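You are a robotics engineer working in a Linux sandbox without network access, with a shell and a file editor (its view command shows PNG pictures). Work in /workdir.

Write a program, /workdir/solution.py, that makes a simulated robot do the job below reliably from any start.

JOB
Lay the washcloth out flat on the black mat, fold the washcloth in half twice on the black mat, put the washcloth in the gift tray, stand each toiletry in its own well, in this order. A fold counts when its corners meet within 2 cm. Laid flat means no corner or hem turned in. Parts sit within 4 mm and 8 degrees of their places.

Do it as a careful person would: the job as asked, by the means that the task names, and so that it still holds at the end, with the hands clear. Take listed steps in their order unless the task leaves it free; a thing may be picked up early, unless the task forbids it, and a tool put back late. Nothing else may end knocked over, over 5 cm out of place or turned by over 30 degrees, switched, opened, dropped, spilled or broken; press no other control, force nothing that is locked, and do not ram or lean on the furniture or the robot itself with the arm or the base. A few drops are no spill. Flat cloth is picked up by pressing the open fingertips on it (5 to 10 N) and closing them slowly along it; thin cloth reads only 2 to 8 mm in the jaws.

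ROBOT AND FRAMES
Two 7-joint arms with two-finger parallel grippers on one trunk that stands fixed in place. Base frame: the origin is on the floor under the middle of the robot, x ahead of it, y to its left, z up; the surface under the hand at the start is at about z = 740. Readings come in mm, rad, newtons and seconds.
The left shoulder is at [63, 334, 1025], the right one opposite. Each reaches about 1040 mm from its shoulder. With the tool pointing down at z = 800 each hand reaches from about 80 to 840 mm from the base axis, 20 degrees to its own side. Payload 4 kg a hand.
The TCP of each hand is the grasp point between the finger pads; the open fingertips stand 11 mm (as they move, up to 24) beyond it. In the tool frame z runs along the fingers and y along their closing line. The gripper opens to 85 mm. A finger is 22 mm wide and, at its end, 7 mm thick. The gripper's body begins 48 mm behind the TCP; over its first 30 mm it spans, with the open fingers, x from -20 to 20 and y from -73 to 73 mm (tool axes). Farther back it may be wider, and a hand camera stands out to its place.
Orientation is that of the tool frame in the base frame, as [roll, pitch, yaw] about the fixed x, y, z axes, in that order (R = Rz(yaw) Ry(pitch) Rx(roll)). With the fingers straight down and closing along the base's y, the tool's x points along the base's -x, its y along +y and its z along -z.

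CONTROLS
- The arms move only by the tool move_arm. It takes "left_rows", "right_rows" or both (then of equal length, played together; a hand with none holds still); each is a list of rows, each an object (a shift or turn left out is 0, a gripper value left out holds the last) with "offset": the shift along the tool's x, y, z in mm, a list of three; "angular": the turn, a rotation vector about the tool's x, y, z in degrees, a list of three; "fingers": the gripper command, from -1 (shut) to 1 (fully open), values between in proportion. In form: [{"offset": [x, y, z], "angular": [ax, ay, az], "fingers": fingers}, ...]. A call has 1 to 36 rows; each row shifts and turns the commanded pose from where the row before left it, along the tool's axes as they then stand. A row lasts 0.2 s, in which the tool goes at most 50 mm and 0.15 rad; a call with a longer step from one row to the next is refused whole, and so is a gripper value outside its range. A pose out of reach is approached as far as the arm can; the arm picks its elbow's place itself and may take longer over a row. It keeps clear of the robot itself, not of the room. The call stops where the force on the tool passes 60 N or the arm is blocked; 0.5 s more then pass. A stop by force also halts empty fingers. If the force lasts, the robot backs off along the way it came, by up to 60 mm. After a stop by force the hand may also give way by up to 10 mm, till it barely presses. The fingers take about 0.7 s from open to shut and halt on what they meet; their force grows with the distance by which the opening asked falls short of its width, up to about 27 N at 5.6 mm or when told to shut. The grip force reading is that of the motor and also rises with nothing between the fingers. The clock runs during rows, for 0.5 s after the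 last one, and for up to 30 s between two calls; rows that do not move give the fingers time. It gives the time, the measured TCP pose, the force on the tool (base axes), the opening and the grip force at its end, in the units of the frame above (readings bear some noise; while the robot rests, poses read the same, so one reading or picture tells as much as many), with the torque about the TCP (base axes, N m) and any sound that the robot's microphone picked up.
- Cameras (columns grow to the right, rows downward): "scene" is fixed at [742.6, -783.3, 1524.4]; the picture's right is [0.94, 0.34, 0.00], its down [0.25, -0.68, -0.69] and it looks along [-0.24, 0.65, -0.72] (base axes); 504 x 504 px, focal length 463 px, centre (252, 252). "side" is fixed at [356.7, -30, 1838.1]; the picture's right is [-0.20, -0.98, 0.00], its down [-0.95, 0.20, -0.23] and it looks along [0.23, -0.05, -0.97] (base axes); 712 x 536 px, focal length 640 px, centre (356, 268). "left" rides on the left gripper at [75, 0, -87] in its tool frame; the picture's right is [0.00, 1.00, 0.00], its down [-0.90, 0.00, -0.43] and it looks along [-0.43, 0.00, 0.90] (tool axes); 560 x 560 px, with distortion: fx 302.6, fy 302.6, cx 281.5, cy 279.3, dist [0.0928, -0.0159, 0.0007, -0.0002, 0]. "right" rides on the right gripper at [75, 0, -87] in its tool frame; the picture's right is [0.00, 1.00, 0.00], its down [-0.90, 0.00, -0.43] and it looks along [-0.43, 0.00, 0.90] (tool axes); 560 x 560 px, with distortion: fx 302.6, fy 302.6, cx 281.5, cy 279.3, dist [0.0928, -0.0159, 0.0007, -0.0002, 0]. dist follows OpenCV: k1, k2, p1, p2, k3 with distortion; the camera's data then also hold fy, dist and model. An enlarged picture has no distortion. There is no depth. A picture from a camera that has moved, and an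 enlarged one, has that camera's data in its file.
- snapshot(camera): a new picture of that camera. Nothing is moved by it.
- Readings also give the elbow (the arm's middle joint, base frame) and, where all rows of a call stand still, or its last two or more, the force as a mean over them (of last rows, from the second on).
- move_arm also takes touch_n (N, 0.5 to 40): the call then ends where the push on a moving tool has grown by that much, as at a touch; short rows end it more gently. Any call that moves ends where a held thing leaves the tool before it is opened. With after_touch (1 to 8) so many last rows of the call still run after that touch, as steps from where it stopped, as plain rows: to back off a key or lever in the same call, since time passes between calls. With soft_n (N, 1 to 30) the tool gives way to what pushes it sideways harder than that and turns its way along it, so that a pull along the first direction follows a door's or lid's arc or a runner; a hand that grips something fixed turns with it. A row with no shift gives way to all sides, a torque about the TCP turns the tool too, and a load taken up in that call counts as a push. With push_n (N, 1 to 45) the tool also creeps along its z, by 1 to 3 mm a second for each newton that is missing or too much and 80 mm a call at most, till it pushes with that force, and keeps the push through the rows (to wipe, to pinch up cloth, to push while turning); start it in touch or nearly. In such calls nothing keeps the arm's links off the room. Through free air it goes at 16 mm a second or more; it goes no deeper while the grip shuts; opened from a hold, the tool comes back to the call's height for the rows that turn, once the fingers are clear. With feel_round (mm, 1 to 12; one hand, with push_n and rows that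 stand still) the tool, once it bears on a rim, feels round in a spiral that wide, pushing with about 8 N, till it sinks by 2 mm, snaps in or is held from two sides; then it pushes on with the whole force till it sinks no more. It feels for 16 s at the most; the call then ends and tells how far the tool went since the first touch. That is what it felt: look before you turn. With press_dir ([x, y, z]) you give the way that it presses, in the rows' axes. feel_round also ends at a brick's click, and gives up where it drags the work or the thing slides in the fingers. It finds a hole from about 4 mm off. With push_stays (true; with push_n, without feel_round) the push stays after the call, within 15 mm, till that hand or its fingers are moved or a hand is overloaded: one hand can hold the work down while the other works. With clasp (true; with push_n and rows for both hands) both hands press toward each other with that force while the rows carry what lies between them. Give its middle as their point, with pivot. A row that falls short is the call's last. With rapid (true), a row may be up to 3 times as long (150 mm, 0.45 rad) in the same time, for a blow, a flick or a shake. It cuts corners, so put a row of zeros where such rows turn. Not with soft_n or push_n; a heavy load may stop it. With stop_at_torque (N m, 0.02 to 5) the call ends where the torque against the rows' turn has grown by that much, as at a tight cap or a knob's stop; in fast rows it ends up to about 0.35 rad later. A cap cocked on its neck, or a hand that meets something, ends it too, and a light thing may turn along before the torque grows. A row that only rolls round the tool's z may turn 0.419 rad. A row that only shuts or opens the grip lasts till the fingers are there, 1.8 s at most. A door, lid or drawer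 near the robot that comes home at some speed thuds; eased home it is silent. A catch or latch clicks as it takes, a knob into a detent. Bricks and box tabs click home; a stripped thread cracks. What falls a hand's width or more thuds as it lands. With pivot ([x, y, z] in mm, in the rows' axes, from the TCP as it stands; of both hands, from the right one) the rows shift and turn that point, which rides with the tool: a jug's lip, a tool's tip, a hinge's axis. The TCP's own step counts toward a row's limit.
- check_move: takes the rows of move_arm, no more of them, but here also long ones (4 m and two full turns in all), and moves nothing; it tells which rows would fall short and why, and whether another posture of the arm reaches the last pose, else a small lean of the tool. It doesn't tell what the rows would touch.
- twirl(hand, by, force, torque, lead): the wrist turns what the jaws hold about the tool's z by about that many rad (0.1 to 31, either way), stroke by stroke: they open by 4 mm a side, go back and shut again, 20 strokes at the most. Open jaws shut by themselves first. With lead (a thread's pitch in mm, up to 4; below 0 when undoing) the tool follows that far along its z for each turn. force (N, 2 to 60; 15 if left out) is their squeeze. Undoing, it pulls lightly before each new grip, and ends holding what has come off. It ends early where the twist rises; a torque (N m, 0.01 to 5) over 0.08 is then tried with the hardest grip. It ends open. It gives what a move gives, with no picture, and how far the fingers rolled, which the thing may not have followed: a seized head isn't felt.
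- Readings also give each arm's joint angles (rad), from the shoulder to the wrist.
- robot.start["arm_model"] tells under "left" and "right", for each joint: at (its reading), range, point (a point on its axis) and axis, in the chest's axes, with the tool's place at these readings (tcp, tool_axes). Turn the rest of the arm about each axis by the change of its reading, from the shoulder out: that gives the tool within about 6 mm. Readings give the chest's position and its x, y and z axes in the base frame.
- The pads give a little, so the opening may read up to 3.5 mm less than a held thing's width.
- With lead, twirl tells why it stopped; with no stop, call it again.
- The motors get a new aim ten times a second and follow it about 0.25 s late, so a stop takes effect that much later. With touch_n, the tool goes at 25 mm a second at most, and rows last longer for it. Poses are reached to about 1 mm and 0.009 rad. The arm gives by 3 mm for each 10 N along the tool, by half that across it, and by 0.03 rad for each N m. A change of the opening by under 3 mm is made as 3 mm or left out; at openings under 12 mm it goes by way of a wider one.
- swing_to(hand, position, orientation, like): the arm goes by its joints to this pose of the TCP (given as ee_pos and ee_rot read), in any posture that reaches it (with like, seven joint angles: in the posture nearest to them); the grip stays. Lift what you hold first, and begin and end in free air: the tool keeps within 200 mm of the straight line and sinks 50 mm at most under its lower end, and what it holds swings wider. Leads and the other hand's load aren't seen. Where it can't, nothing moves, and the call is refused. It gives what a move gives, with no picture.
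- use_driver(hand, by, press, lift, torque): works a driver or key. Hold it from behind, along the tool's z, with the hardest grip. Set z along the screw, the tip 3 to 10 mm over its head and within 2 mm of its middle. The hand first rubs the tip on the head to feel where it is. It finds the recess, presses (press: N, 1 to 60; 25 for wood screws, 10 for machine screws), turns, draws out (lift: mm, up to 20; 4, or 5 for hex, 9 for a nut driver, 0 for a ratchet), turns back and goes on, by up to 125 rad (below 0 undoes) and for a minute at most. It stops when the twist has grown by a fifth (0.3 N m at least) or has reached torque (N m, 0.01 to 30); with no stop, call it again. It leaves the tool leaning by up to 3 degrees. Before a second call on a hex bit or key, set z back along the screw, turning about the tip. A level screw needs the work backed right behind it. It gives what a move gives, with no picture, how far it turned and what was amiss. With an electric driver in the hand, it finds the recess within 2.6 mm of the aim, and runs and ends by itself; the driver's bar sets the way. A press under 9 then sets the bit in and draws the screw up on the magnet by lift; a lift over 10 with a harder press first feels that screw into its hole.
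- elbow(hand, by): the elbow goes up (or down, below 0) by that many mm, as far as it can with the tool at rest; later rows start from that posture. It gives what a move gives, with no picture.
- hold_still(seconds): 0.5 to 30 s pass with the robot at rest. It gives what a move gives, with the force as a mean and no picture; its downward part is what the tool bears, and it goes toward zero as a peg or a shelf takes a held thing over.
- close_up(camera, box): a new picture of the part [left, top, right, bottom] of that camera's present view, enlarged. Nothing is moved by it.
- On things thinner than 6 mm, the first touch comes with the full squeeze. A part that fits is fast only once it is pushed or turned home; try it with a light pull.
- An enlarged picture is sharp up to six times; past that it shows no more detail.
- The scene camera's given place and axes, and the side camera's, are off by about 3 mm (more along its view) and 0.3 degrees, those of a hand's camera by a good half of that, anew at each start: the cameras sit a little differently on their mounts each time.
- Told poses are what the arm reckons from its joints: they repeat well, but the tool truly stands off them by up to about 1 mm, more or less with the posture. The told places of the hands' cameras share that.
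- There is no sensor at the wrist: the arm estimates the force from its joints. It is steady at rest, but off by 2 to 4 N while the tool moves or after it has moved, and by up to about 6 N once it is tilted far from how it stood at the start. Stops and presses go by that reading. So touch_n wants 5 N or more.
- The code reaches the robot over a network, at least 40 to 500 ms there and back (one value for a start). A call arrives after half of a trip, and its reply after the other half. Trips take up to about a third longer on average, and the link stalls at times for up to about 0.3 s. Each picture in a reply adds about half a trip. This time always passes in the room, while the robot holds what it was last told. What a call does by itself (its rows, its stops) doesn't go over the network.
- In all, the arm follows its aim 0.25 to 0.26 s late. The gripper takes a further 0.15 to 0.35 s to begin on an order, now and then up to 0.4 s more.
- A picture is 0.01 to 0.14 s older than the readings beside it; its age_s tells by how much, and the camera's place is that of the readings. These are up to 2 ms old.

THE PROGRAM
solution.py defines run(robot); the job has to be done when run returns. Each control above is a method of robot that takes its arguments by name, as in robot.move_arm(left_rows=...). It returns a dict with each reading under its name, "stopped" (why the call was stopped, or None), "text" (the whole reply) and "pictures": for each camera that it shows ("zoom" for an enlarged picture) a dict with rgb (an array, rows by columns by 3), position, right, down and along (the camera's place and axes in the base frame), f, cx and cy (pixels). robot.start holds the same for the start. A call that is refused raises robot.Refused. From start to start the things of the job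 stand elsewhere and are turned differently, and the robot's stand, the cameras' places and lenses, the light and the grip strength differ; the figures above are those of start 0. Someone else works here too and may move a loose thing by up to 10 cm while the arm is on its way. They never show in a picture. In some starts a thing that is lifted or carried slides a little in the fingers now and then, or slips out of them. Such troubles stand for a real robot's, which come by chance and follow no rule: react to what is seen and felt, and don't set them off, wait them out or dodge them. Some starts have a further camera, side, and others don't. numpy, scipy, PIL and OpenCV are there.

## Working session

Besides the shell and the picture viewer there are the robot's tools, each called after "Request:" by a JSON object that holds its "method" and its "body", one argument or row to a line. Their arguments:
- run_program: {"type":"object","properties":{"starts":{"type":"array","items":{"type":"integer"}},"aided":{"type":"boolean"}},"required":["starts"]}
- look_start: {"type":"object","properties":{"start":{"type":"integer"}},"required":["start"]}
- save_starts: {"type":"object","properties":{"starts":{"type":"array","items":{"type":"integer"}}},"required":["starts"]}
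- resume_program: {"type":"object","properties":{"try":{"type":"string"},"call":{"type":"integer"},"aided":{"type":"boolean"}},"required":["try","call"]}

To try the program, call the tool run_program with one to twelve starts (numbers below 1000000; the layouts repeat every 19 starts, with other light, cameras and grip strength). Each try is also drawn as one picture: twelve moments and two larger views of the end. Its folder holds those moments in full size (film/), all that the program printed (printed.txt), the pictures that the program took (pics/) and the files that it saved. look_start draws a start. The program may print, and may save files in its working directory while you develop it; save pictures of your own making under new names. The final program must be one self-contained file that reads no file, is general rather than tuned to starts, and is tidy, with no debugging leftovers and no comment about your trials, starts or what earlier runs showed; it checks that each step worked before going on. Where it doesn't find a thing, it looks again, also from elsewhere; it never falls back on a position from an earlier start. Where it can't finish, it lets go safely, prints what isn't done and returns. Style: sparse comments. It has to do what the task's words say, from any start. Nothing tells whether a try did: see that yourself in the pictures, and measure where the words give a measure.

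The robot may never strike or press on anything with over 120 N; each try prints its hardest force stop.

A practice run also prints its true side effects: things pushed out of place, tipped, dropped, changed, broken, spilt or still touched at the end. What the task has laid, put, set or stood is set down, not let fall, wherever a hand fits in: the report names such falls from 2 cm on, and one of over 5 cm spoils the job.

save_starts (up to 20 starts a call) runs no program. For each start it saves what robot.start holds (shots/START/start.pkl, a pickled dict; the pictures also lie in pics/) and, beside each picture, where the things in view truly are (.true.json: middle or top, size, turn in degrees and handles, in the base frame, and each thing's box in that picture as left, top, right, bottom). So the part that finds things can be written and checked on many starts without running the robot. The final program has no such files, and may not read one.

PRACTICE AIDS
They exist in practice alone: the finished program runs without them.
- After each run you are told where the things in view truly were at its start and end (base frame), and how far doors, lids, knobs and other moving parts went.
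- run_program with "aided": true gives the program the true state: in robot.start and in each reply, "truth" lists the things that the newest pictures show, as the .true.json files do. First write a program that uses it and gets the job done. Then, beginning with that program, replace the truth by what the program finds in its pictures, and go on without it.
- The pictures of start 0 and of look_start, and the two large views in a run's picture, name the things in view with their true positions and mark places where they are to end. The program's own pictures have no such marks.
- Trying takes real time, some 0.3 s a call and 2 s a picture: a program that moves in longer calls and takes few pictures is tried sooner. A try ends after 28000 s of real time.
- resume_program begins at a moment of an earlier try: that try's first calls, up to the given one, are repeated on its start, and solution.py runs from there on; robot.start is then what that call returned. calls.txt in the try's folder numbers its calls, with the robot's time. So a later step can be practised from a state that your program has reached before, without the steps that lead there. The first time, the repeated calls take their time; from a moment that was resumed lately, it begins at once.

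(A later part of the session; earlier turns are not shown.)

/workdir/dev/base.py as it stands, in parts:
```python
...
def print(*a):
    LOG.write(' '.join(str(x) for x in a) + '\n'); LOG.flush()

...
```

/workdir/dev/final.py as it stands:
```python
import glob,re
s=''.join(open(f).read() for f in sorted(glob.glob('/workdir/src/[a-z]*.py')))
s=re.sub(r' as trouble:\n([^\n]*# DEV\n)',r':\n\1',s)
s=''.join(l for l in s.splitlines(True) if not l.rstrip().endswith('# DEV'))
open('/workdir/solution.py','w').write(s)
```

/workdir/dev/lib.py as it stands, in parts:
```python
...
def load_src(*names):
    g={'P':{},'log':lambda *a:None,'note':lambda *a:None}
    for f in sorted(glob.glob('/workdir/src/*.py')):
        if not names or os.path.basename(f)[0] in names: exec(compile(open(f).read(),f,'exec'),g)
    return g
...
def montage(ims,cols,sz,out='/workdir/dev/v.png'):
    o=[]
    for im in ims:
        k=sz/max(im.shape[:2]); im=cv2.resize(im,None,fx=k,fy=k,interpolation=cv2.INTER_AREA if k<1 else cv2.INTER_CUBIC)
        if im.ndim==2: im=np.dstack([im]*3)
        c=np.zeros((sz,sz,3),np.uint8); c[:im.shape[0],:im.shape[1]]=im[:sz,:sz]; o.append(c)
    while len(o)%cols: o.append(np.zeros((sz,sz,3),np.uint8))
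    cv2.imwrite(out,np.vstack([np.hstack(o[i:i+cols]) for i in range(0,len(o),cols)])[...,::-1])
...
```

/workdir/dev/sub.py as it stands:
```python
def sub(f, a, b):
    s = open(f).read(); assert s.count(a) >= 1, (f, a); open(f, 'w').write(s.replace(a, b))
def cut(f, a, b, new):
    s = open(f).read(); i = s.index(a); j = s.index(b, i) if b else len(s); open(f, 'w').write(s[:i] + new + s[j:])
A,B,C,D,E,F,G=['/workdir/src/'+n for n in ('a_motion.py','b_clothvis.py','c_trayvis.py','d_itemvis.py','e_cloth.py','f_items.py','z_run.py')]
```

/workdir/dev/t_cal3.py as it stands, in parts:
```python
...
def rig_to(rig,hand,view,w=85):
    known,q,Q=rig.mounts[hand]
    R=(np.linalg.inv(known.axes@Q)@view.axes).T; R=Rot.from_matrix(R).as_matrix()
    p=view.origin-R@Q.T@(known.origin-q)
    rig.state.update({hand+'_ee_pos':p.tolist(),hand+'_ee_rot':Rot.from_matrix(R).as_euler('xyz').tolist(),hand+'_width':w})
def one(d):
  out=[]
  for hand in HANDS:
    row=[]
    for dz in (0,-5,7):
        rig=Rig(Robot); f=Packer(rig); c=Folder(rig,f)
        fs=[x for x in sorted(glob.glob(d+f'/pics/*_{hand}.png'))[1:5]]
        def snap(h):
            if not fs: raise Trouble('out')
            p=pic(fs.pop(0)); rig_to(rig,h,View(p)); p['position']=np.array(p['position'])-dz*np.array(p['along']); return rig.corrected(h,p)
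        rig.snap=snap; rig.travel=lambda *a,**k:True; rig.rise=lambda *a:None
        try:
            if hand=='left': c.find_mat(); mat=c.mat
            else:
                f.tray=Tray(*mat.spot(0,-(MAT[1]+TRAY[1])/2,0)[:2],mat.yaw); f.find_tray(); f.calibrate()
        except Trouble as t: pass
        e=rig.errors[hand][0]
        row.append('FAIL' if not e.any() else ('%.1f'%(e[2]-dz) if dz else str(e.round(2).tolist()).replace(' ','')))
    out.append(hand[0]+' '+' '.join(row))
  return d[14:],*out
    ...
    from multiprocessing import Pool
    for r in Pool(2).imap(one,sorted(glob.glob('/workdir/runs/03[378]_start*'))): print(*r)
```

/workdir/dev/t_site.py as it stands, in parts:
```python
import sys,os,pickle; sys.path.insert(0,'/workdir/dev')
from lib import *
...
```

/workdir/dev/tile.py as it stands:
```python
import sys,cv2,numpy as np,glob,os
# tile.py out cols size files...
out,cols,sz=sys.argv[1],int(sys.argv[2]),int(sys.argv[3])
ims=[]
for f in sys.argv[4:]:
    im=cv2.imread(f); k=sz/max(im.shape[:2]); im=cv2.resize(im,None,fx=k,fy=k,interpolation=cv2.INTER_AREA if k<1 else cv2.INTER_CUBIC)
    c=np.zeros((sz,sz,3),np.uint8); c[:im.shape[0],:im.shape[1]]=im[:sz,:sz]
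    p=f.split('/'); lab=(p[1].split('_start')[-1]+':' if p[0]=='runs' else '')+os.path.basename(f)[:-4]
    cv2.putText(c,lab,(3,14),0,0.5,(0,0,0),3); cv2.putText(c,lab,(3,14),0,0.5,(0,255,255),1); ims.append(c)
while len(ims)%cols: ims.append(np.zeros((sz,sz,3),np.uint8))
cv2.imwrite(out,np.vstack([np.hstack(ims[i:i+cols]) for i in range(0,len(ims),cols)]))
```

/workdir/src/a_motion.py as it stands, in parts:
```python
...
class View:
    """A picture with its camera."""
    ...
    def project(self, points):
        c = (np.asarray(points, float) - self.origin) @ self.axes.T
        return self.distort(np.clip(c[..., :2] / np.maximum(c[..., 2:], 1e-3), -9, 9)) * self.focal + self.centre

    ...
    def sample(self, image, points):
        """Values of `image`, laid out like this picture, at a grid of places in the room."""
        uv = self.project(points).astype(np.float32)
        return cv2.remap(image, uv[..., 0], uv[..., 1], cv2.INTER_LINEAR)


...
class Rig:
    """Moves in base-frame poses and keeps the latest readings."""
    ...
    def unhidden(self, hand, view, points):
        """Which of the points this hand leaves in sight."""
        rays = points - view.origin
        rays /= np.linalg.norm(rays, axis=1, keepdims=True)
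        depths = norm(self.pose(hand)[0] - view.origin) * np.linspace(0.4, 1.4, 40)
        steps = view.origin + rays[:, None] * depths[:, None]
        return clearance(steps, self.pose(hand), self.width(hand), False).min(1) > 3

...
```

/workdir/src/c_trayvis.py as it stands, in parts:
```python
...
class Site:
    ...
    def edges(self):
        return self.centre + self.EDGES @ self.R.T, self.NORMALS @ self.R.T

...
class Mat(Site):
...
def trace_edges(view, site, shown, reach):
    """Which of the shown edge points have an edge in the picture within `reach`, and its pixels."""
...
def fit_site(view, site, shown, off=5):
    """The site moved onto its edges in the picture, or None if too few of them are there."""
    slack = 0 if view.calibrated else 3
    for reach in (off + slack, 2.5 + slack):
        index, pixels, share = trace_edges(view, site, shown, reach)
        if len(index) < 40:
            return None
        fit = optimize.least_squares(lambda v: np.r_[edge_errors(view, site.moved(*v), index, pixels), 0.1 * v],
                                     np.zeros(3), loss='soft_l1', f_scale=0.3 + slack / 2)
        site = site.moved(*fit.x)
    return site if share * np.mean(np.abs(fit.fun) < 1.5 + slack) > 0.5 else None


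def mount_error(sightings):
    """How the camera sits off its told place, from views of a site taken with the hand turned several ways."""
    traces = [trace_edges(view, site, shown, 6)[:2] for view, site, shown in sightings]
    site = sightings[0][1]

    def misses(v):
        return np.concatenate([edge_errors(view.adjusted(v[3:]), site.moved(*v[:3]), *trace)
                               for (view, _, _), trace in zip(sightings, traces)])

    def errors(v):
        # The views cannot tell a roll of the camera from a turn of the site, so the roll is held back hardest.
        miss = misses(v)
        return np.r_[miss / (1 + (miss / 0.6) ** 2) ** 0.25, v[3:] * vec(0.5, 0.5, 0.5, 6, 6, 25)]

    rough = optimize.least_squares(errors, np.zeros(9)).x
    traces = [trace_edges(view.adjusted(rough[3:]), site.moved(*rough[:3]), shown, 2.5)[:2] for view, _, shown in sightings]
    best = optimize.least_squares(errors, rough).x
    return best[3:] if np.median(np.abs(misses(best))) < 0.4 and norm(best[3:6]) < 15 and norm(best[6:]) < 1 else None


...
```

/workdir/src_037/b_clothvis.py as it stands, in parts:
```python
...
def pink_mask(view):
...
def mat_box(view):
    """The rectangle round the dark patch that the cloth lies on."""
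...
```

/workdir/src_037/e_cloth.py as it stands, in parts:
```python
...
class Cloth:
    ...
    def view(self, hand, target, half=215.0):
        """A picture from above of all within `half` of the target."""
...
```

```bash
cd /workdir/dev && python3 - <<'E'
s=open('t_cal3.py').read()
s=s.replace("except Trouble as t: pass","except Trouble as t:\n            mat=c.mat or mat; row.append(str(t)); continue")
open('t_cal3.py','w').write(s)
E
python3 t_cal3.py > /tmp/cal_new.txt; cat /tmp/cal_new.txt
```

```text
033_start53 l out out out r [0.61,0.1,-1.03,0.09,-0.18,-0.01] -1.0 -1.1
033_start54 l [-0.12,0.27,4.39,-0.16,0.01,0.01] 4.5 FAIL r [-1.53,2.17,0.37,0.17,-0.06,-0.0] 0.4 0.3
033_start55 l [0.13,-1.41,0.93,0.16,0.08,0.0] 1.0 FAIL r [-2.02,-0.46,-3.54,0.04,0.04,-0.0] -3.5 -3.6
033_start56 l [0.11,-0.64,0.06,0.07,0.07,0.0] 0.1 -0.0 r [0.4,0.61,-1.7,-0.24,0.07,0.0] -1.6 -1.8
033_start57 l out FAIL out r [1.3,1.85,-4.71,0.08,-0.24,-0.01] -4.6 -4.8
033_start58 l [0.64,0.41,-1.81,-0.01,-0.15,-0.0] -1.8 -1.9 r [-1.18,3.15,-1.51,-0.05,0.06,0.0] -1.5 -1.5
033_start59 l [-1.38,-0.41,-1.37,0.12,0.03,0.0] -1.3 -1.4 r [2.71,2.48,-0.94,0.11,0.12,0.0] -0.9 -1.0
033_start60 l [1.12,-0.51,-0.54,-0.02,0.05,0.0] -0.5 -0.6 r [-2.78,-0.04,1.48,-0.2,0.03,-0.0] 1.5 1.4
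033_start61 l [-1.0,-2.4,-2.7,-0.0,-0.0,0.0] -2.6 -2.8 r [-2.43,-1.1,0.32,0.16,0.04,-0.0] 0.4 0.3
033_start62 l [-1.6,0.0,-1.44,-0.11,0.12,0.0] -1.4 -1.5 r [-0.15,1.85,-2.07,-0.19,-0.03,-0.0] -2.0 -2.1
033_start63 l [-1.2,0.36,-3.01,-0.02,0.05,-0.0] FAIL -3.1 r [0.2,1.85,0.7,0.02,-0.02,0.0] 0.7 0.7
033_start64 l [-0.23,1.46,-0.12,-0.01,0.09,0.0] -0.1 -0.2 r [1.43,0.95,1.58,-0.02,-0.11,-0.0] 1.6 1.6
037_start110 l out out FAIL r [0.55,0.64,0.11,-0.12,0.04,0.0] 0.1 0.1
037_start111 l [-0.32,0.8,-0.49,-0.05,-0.03,-0.0] -0.4 -0.6 r [0.15,-0.53,4.28,0.04,0.01,0.0] 4.3 4.3
037_start112 l [-2.24,1.1,0.42,0.14,-0.03,0.0] 0.5 0.3 r [-0.44,0.59,-2.74,0.11,-0.15,-0.0] -2.7 -2.8
037_start113 l [0.38,0.7,-2.28,0.05,0.01,0.0] -2.2 -2.4 r [-1.95,0.59,-3.37,-0.11,0.06,0.0] -3.3 -3.4
037_start114 l out out out r [-1.66,0.5,-4.31,-0.06,0.11,0.0] -4.3 -4.3
037_start115 l [-0.66,0.17,0.33,-0.01,-0.1,-0.0] 0.4 0.3 r [-0.22,-0.82,0.54,-0.15,0.14,0.0] 0.6 0.5
037_start116 l [0.01,-0.84,-0.34,0.08,-0.03,-0.0] -0.3 -0.4 r [1.54,1.14,0.05,-0.2,0.07,0.0] 0.1 -0.0
037_start117 l [1.29,0.5,-2.82,-0.03,0.12,0.0] -2.8 -2.9 r [-0.02,-0.59,-1.04,0.02,-0.04,-0.0] -1.0 -1.1
037_start118 l [-2.84,0.91,-6.54,-0.05,-0.14,0.07] FAIL -6.6 r [-1.14,0.33,-6.27,-0.01,-0.05,-0.0] -6.3 -6.3
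037_start119 l [-0.11,0.21,-0.12,0.02,-0.17,-0.0] -0.1 -0.2 r [-0.3,0.43,-2.02,-0.06,0.12,0.0] -2.0 -2.1
037_start120 l [-1.72,0.89,2.19,0.11,-0.02,-0.0] 2.2 FAIL r [-0.94,0.26,1.16,-0.0,0.1,0.0] 1.2 1.1
037_start121 l [0.06,-0.28,-1.15,0.24,-0.1,-0.0] -1.1 -1.2 r [0.34,1.82,-1.5,0.02,0.2,0.01] -1.5 -1.5
038_start122 l [0.2,-0.08,-0.43,0.17,0.09,0.0] -0.4 -0.5 r [0.99,2.2,-3.09,0.05,0.14,0.0] -3.1 -3.1
038_start123 l [1.54,-0.37,0.08,0.14,-0.01,-0.0] 0.1 0.0 r [0.67,-0.8,-0.58,0.05,-0.11,-0.0] -0.5 -0.6
038_start124 l [1.71,1.8,-4.49,0.09,-0.16,-0.0] -4.4 -4.5 r [1.47,2.89,-6.37,-0.06,0.19,0.01] -6.3 -6.4
038_start125 l [0.29,-1.27,-2.31,-0.11,-0.2,-0.0] -2.3 -2.4 r [-0.29,1.66,-1.09,0.15,-0.32,-0.01] -1.0 -1.2
038_start126 l [-0.51,-0.1,0.98,-0.14,-0.21,-0.0] 1.0 0.9 r [0.53,0.87,0.5,-0.01,-0.01,-0.0] 0.6 0.4
038_start127 l out out FAIL r [-0.52,0.35,-2.72,-0.09,-0.0,-0.0] -2.7 -2.7
038_start128 l out out out r [1.82,0.16,-2.33,-0.11,0.23,0.01] -2.3 -2.4
038_start134 l [-0.6,-0.37,-0.21,0.07,-0.0,0.0] -0.2 -0.3 r [1.05,0.07,-5.22,-0.04,0.11,0.0] -5.2 -5.2
038_start142 l [-0.53,-0.89,-1.93,-0.05,0.11,0.0] -1.9 -2.0 r [0.64,0.91,-4.17,-0.02,0.09,0.0] -4.2 -4.2
038_start147 l out out out r [0.32,0.47,-0.62,-0.09,0.01,0.0] -0.6 -0.7
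038_start167 l out out FAIL r [1.02,1.31,2.02,0.22,-0.06,-0.0] 2.0 2.0
038_start213 l [0.26,-0.12,0.99,-0.0,-0.02,-0.0] 1.1 0.9 r [-0.29,2.63,0.65,0.22,0.09,0.0] 0.7 0.7
```

```bash
cd /workdir/dev && cat > t_cal4.py <<'E'
from t_cal3 import *
ims=[]
for d in '033_start53 033_start57 037_start110 037_start114 038_start127 038_start128 038_start147 038_start167'.split():
    d='/workdir/runs/'+d; rig=Rig(Robot)
    fs=[x for x in sorted(glob.glob(d+'/pics/0[01]?_left.png'))[1:5]]; V=[View(pic(x)) for x in fs]
    box=mat_box(V[0]); mat=Mat(*box[0][:2],box[2]); S=[]
    for v in V:
        rig_to(rig,'left',v); points=mat.edges()[0]
        sh=rig.unhidden('left',v,points)&(v.sample(cv2.dilate(np.uint8(pink_mask(v)),None,iterations=6),points[None])[0]==0)
        m=fit_site(v,mat,sh,10)
        if m is None: print('none'); continue
        S.append((v,m,sh))
    e=mount_error(S); print(d[14:],len(V),box[1].round(),None if e is None else e.round(2))
    v,site,sh=S[-1]; im=v.rgb.copy()
    for u in v.project(site.edges()[0])[sh]: cv2.circle(im,ip(u),1,(255,0,0),-1)
    ims.append(im)
montage(ims,4,400)
E
python3 t_cal4.py
```

```text
033_start53 4 [360. 323.] [-0.33 -0.3  -2.48  0.07  0.12  0.02]
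033_start57 4 [356. 353.] [-1.54  3.36 -2.92 -0.13 -0.07  0.02]
037_start110 4 [360. 325.] [ 0.36  0.15  1.24  0.   -0.05  0.01]
037_start114 4 [359. 355.] [ 0.73  1.8   1.15 -0.04  0.31  0.  ]
038_start127 4 [360. 357.] [-0.33  0.57  2.5  -0.05  0.13 -0.  ]
none
none
038_start128 4 [359. 306.] [ 0.3   0.2  -0.75  0.02  0.01 -0.  ]
none
none
038_start147 4 [357. 307.] [ 0.62  0.08 -1.76 -0.02  0.24  0.  ]
038_start167 4 [361. 325.] [ 0.68 -0.88  1.69 -0.06  0.09  0.02]
```

View /workdir/dev/v.png

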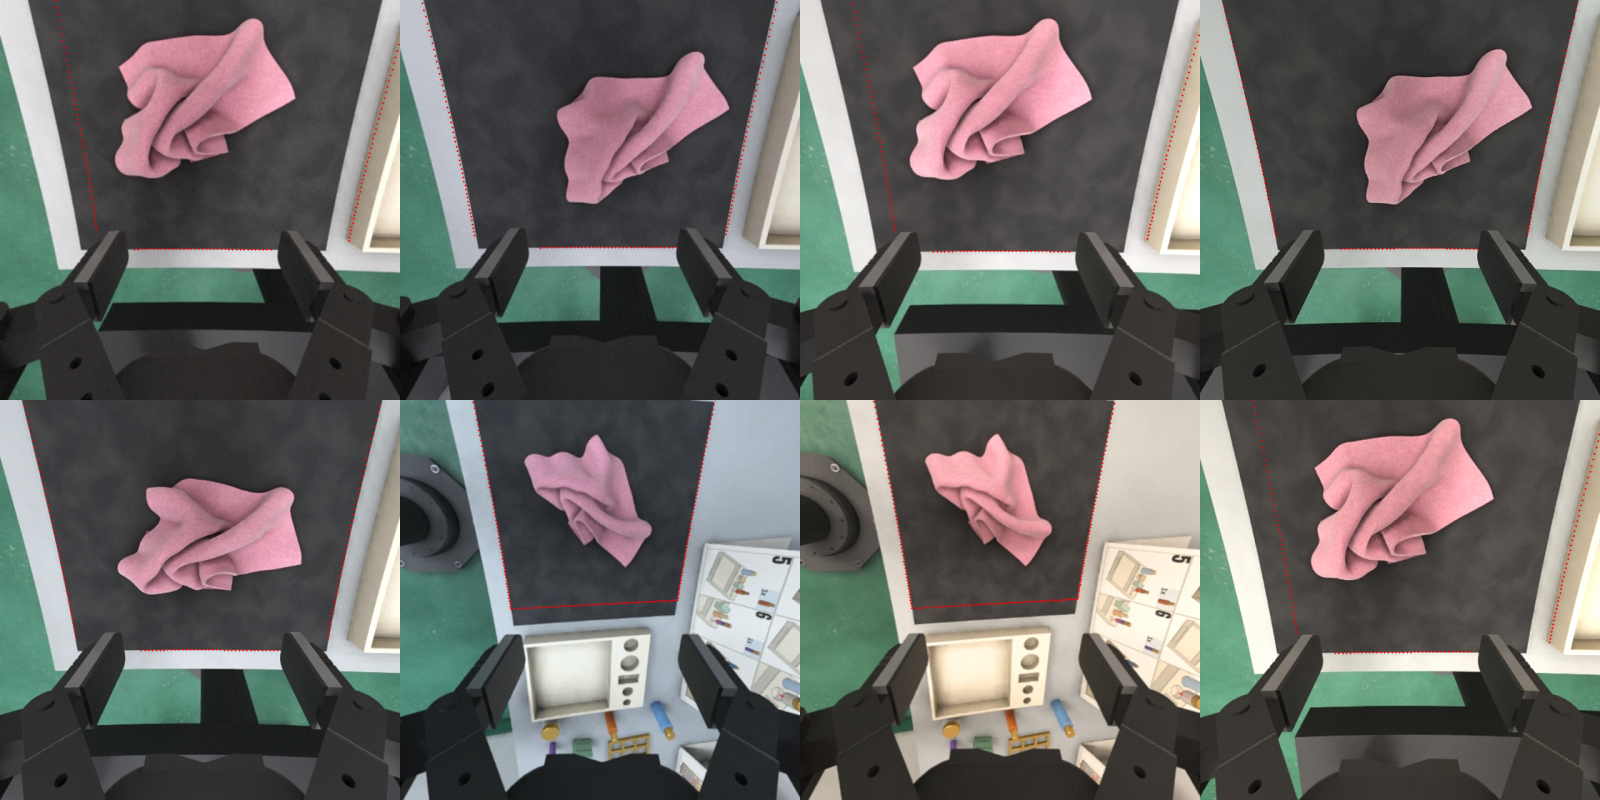

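```bash
cd /workdir/dev && sed -i 's/\[1:5\]\]/[1:6]]/' t_cal3.py && python3 t_cal3.py > /tmp/cal_new.txt; grep -E "start(53|57|110|114|127|128|147|167) " /tmp/cal_new.txt; echo; grep -E "FAIL|out" /tmp/cal_new.txt; sed -e 's#/workdir/src/#/workdir/src_037/#' lib.py > /tmp/lib.py; mkdir -p /tmp/old && cp /tmp/lib.py t_cal3.py /tmp/old/ && sed "s#sys.path.insert(0,'/workdir/dev')#pass#" t_site.py > /tmp/old/t_site.py && cd /tmp/old && python3 t_cal3.py > /tmp/cal_old.txt; echo OLD; grep -E "l (FAIL|out)|r (FAIL|out)" /tmp/cal_old.txt
```

```text
033_start53 l [-1.74,-0.01,-1.97,0.08,-0.01,0.0] -1.9 -2.1 r [0.6,0.1,-1.03,0.09,-0.18,-0.01] -1.0 -1.1
033_start57 l [-2.67,2.73,-3.07,-0.09,-0.21,-0.0] FAIL -3.2 r [1.29,1.86,-4.71,0.08,-0.24,-0.01] -4.6 -4.8
037_start110 l [1.19,-0.17,1.65,0.08,0.03,0.0] 1.7 FAIL r [0.55,0.64,0.11,-0.12,0.04,0.0] 0.1 0.1
037_start114 l [-0.36,1.52,1.09,-0.01,0.16,0.0] 1.1 1.0 r [-1.68,0.48,-4.3,-0.05,0.1,0.0] -4.3 -4.3
038_start127 l [-0.91,0.2,2.55,-0.01,0.05,0.0] 2.6 FAIL r [-0.52,0.35,-2.72,-0.09,-0.0,-0.0] -2.7 -2.7
038_start128 l [-0.32,-0.43,-0.38,0.02,-0.02,0.0] -0.3 -0.5 r [1.83,0.14,-2.31,-0.11,0.23,0.01] -2.3 -2.4
038_start147 l [-1.25,-1.04,-1.82,0.03,0.06,0.0] -1.7 -1.9 r [0.3,0.47,-0.64,-0.09,0.01,0.0] -0.6 -0.7
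038_start167 l [-0.16,-0.51,2.19,-0.07,0.01,0.0] 2.2 FAIL r [1.02,1.31,2.02,0.22,-0.06,-0.0] 2.0 2.0

033_start54 l [-0.12,0.27,4.39,-0.16,0.01,0.01] 4.5 FAIL r [-1.53,2.17,0.37,0.17,-0.06,-0.0] 0.4 0.3
033_start55 l [0.13,-1.41,0.93,0.16,0.08,0.0] 1.0 FAIL r [-2.02,-0.46,-3.54,0.04,0.04,-0.0] -3.5 -3.6
033_start57 l [-2.67,2.73,-3.07,-0.09,-0.21,-0.0] FAIL -3.2 r [1.29,1.86,-4.71,0.08,-0.24,-0.01] -4.6 -4.8
033_start63 l [-1.2,0.36,-3.01,-0.02,0.05,-0.0] FAIL -3.1 r [0.2,1.85,0.7,0.02,-0.02,0.0] 0.7 0.7
037_start110 l [1.19,-0.17,1.65,0.08,0.03,0.0] 1.7 FAIL r [0.55,0.64,0.11,-0.12,0.04,0.0] 0.1 0.1
037_start118 l [-2.84,0.91,-6.54,-0.05,-0.14,0.07] FAIL -6.6 r [-1.14,0.33,-6.27,-0.01,-0.05,-0.0] -6.3 -6.3
037_start120 l [-1.72,0.89,2.19,0.11,-0.02,-0.0] 2.2 FAIL r [-0.94,0.26,1.16,-0.0,0.1,0.0] 1.2 1.1
038_start127 l [-0.91,0.2,2.55,-0.01,0.05,0.0] 2.6 FAIL r [-0.52,0.35,-2.72,-0.09,-0.0,-0.0] -2.7 -2.7
038_start167 l [-0.16,-0.51,2.19,-0.07,0.01,0.0] 2.2 FAIL r [1.02,1.31,2.02,0.22,-0.06,-0.0] 2.0 2.0
OLD
033_start54 l FAIL 4.5 FAIL r [-1.52,2.12,0.35,0.19,-0.06,-0.0] 0.4 -0.2
037_start118 l FAIL FAIL -6.6 r [-1.4,0.4,-6.25,-0.03,-0.11,-0.0] the tray was not found -6.3
038_start124 l [2.37,2.05,-4.15,0.07,-0.06,-0.0] FAIL -4.5 r out the tray was not found -6.4
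```

```bash
cd /workdir/dev && python3 - <<'E'
from sub import *
sub(C,"slack = 0 if view.calibrated else 3","slack = 0 if view.calibrated else 4")
sub(C,"trace_edges(view, site, shown, 6)[:2]","trace_edges(view, site, shown, 7.5)[:2]")
E
python3 t_cal3.py > /tmp/cal_new2.txt; grep -E "FAIL|out|found" /tmp/cal_new2.txt; python3 - <<'E'
import re,numpy as np
def rd(f): return [[np.array(eval(x)) for x in re.findall(r'\[.*?\]',l)] for l in open(f)]
a,b,c=rd('/tmp/cal_new.txt'),rd('/tmp/cal_new2.txt'),rd('/tmp/cal_old.txt')
print(np.abs(np.array(a)-np.array(b)).max(0))
print(np.abs([np.array(x)-np.array(y) for x,y in zip(b,c) if len(y)==2]).max(0))
E
```

```text
033_start54 l [-0.05,0.3,4.39,-0.17,0.02,0.02] 4.5 FAIL r [-1.53,2.15,0.39,0.18,-0.06,-0.0] 0.4 0.3
037_start118 l [-2.89,0.93,-6.54,-0.05,-0.15,0.07] FAIL -6.6 r [-1.13,0.33,-6.27,-0.01,-0.05,-0.0] -6.2 -6.3
[[0.24 0.07 0.02 0.01 0.03 0.01]
 [0.04 0.05 0.03 0.01 0.01 0.01]]
[[0.28 0.27 0.32 0.03 0.04 0.01]
 [0.33 0.23 0.15 0.06 0.08 0.01]]
```

```bash
cd /workdir && cat > dev/mishap.py <<'E'
import glob,os,re,sys
out=[]
for d in sys.argv[1:]:
    P=[p for p in sorted(glob.glob(d+'/pics/*.png'),key=lambda p:int(os.path.basename(p).split('_')[0])) if int(os.path.basename(p).split('_')[0])]
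    last=[i for i,p in enumerate(P) if p.endswith('left.png')][-1]; P=P[last+1:]
    s=''.join(os.path.basename(p).split('_')[1][0] for p in P)
    for m in re.finditer('zr{5,}z',s): out+=[P[m.start()],P[m.start()+1],P[m.end()-2]]
print(*out)
E
python3 dev/tile.py dev/v.png 6 270 $(python3 dev/mishap.py runs/037_start110 runs/037_start118 runs/038_start134 runs/038_start142 runs/038_start213)
```

```text
(no output)
```

View /workdir/dev/v.png

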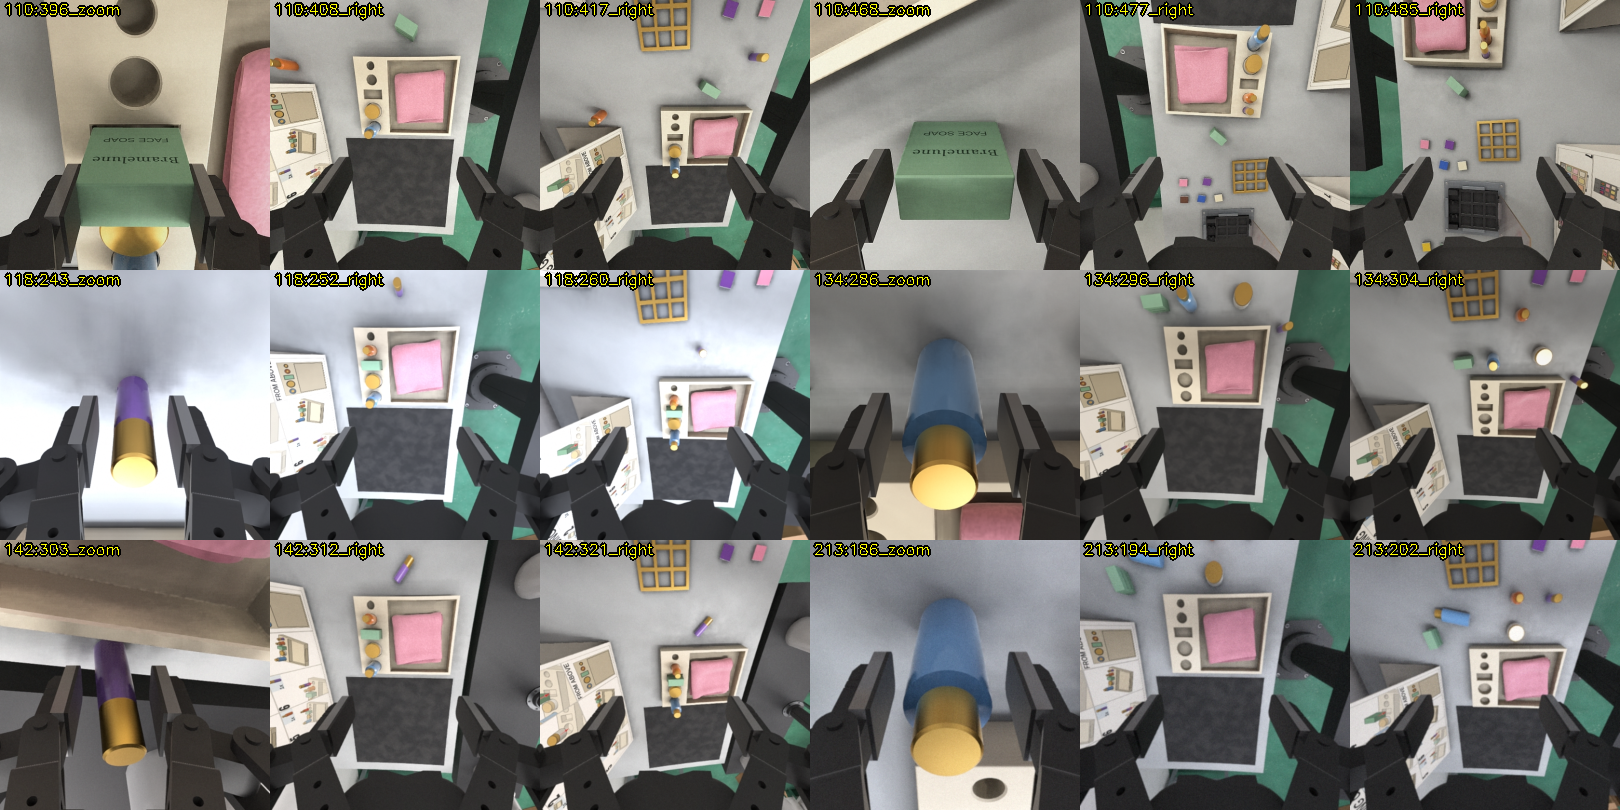

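```bash
cd /workdir && p=runs/037_start110/pics; ls $p | grep png | sed 's/.png//' | tail -50 | tr '\n' ' '; sed -n 345,372p runs/037_start110/calls.txt | tr '\n' ';'; echo; sed -n 412,432p runs/037_start110/calls.txt | tr '\n' ';'; python3 dev/tile.py dev/v.png 3 480 $(ls $p/*.png | tail -45 | head -3) $(ls $p/*.png | tail -7 | head -3)
```

```text
366_zoom 368_zoom 375_right 377_zoom 381_right 383_zoom 385_zoom 387_zoom 393_right 396_zoom 408_right 411_right 413_right 415_right 417_right 419_zoom 421_zoom 423_zoom 430_right 432_zoom 437_right 439_zoom 441_zoom 443_zoom 450_right 452_zoom 456_right 458_zoom 460_zoom 462_zoom 464_zoom 466_zoom 468_zoom 477_right 479_right 481_right 483_right 485_right 487_zoom 489_zoom 491_zoom 493_zoom 495_zoom 497_zoom 503_right 505_zoom 510_right 512_right 514_right 516_right 345 699.3 s snapshot;346 700.5 s move_arm;347 700.9 s close_up;348 703.1 s move_arm;349 720.5 s move_arm;350 721.9 s move_arm;351 724.2 s move_arm;352 726.2 s move_arm;353 727.6 s move_arm;354 728.9 s move_arm;355 730.2 s move_arm;356 731.6 s move_arm;357 733.4 s move_arm;358 735.5 s move_arm;359 735.8 s snapshot;360 737.8 s move_arm;361 738.2 s snapshot;362 740.5 s move_arm;363 740.8 s snapshot;364 743.4 s move_arm;365 743.8 s snapshot;366 746.4 s move_arm;367 746.7 s snapshot;368 757.4 s move_arm;369 757.8 s close_up;370 759.3 s move_arm;371 759.6 s close_up;372 762.9 s move_arm;
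412 845.8 s close_up;413 847.6 s move_arm;414 847.9 s close_up;415 850.6 s move_arm;416 851.0 s close_up;417 853.3 s move_arm;418 854.4 s move_arm;419 856.6 s move_arm;420 858.0 s move_arm;421 859.7 s move_arm;422 860.9 s move_arm;423 863.3 s move_arm;424 863.7 s snapshot;425 865.7 s move_arm;426 866.0 s snapshot;427 868.2 s move_arm;428 868.6 s snapshot;429 871.3 s move_arm;430 871.6 s snapshot;431 873.7 s move_arm;432 874.1 s snapshot;
```

View /workdir/dev/v.png

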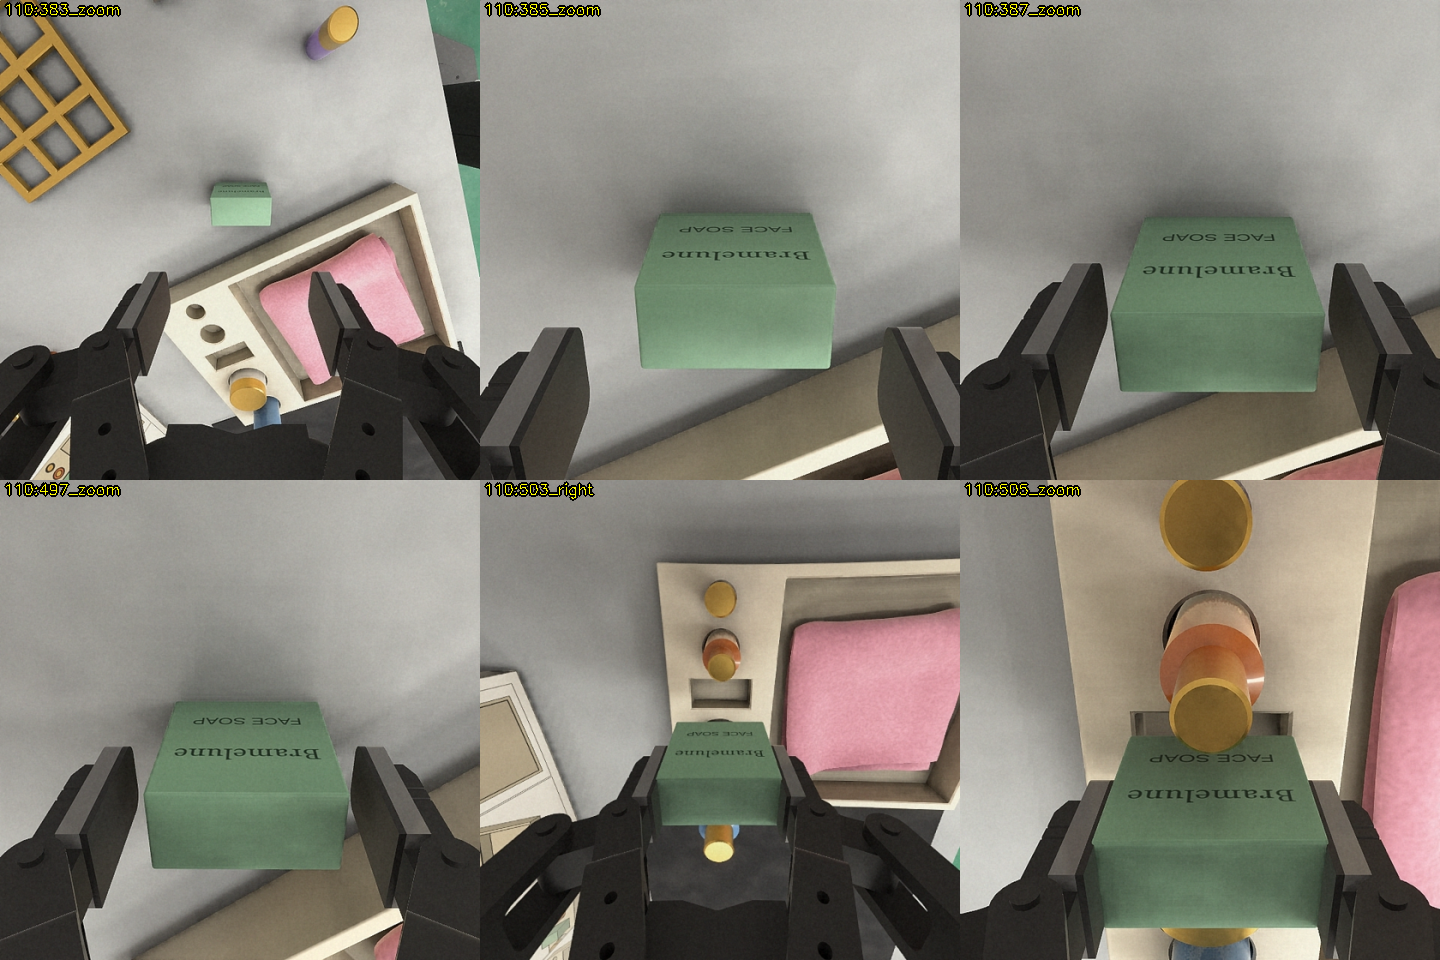

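```bash
cd /workdir && cat dev/final.sh && ls runs | tail -5 && diff -r src src_037 | head -120; cmp solution.py dev/final_037.py && echo same
```

```text
cd /workdir; python3 dev/final.py; python3 -m py_compile solution.py; grep -n -E "[^.]\blog\(|\bP\[|DEV|imwrite|truth|_N\[" solution.py; python3 dev/lint.py; wc -l solution.py; date
038_start134
038_start142
038_start147
038_start167
038_start213
diff -r src/a_motion.py src_037/a_motion.py
180d179
<         self.calibrated = False
336d334
<         view.calibrated = on_mount.any()
diff -r src/c_trayvis.py src_037/c_trayvis.py
110,111c110
<     slack = 0 if view.calibrated else 4
<     for reach in (off + slack, 2.5 + slack):
---
>     for reach in (off, 2.5):
116c115
<                                      np.zeros(3), loss='soft_l1', f_scale=0.3 + slack / 2)
---
>                                      np.zeros(3), loss='soft_l1', f_scale=0.3)
118c117,118
<     return site if share * np.mean(np.abs(fit.fun) < 1.5 + slack) > 0.5 else None
---
>     log('TRAY', site.centre[:2], site.yaw, len(index), share, np.mean(np.abs(fit.fun) < 1.5), np.median(np.abs(fit.fun)))  # DEV
>     return site if share * np.mean(np.abs(fit.fun) < 1.5) > 0.5 else None
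123c123
<     traces = [trace_edges(view, site, shown, 7.5)[:2] for view, site, shown in sightings]
---
>     traces = [trace_edges(view, site, shown, 3)[:2] for view, site, shown in sightings]
135,138c135,137
<     rough = optimize.least_squares(errors, np.zeros(9)).x
<     traces = [trace_edges(view.adjusted(rough[3:]), site.moved(*rough[:3]), shown, 2.5)[:2] for view, _, shown in sightings]
<     best = optimize.least_squares(errors, rough).x
<     return best[3:] if np.median(np.abs(misses(best))) < 0.4 and norm(best[3:6]) < 15 and norm(best[6:]) < 1 else None
---
>     best = optimize.least_squares(errors, np.zeros(9)).x
>     log('MOUNT', str(np.round(best[3:], 2).tolist()), site.moved(*best[:3]).centre, site.moved(*best[:3]).yaw, np.median(np.abs(misses(best))))  # DEV
>     return best[3:] if np.median(np.abs(misses(best))) < 0.4 and norm(best[3:6]) < 10 and norm(best[6:]) < 1 else None
same
```

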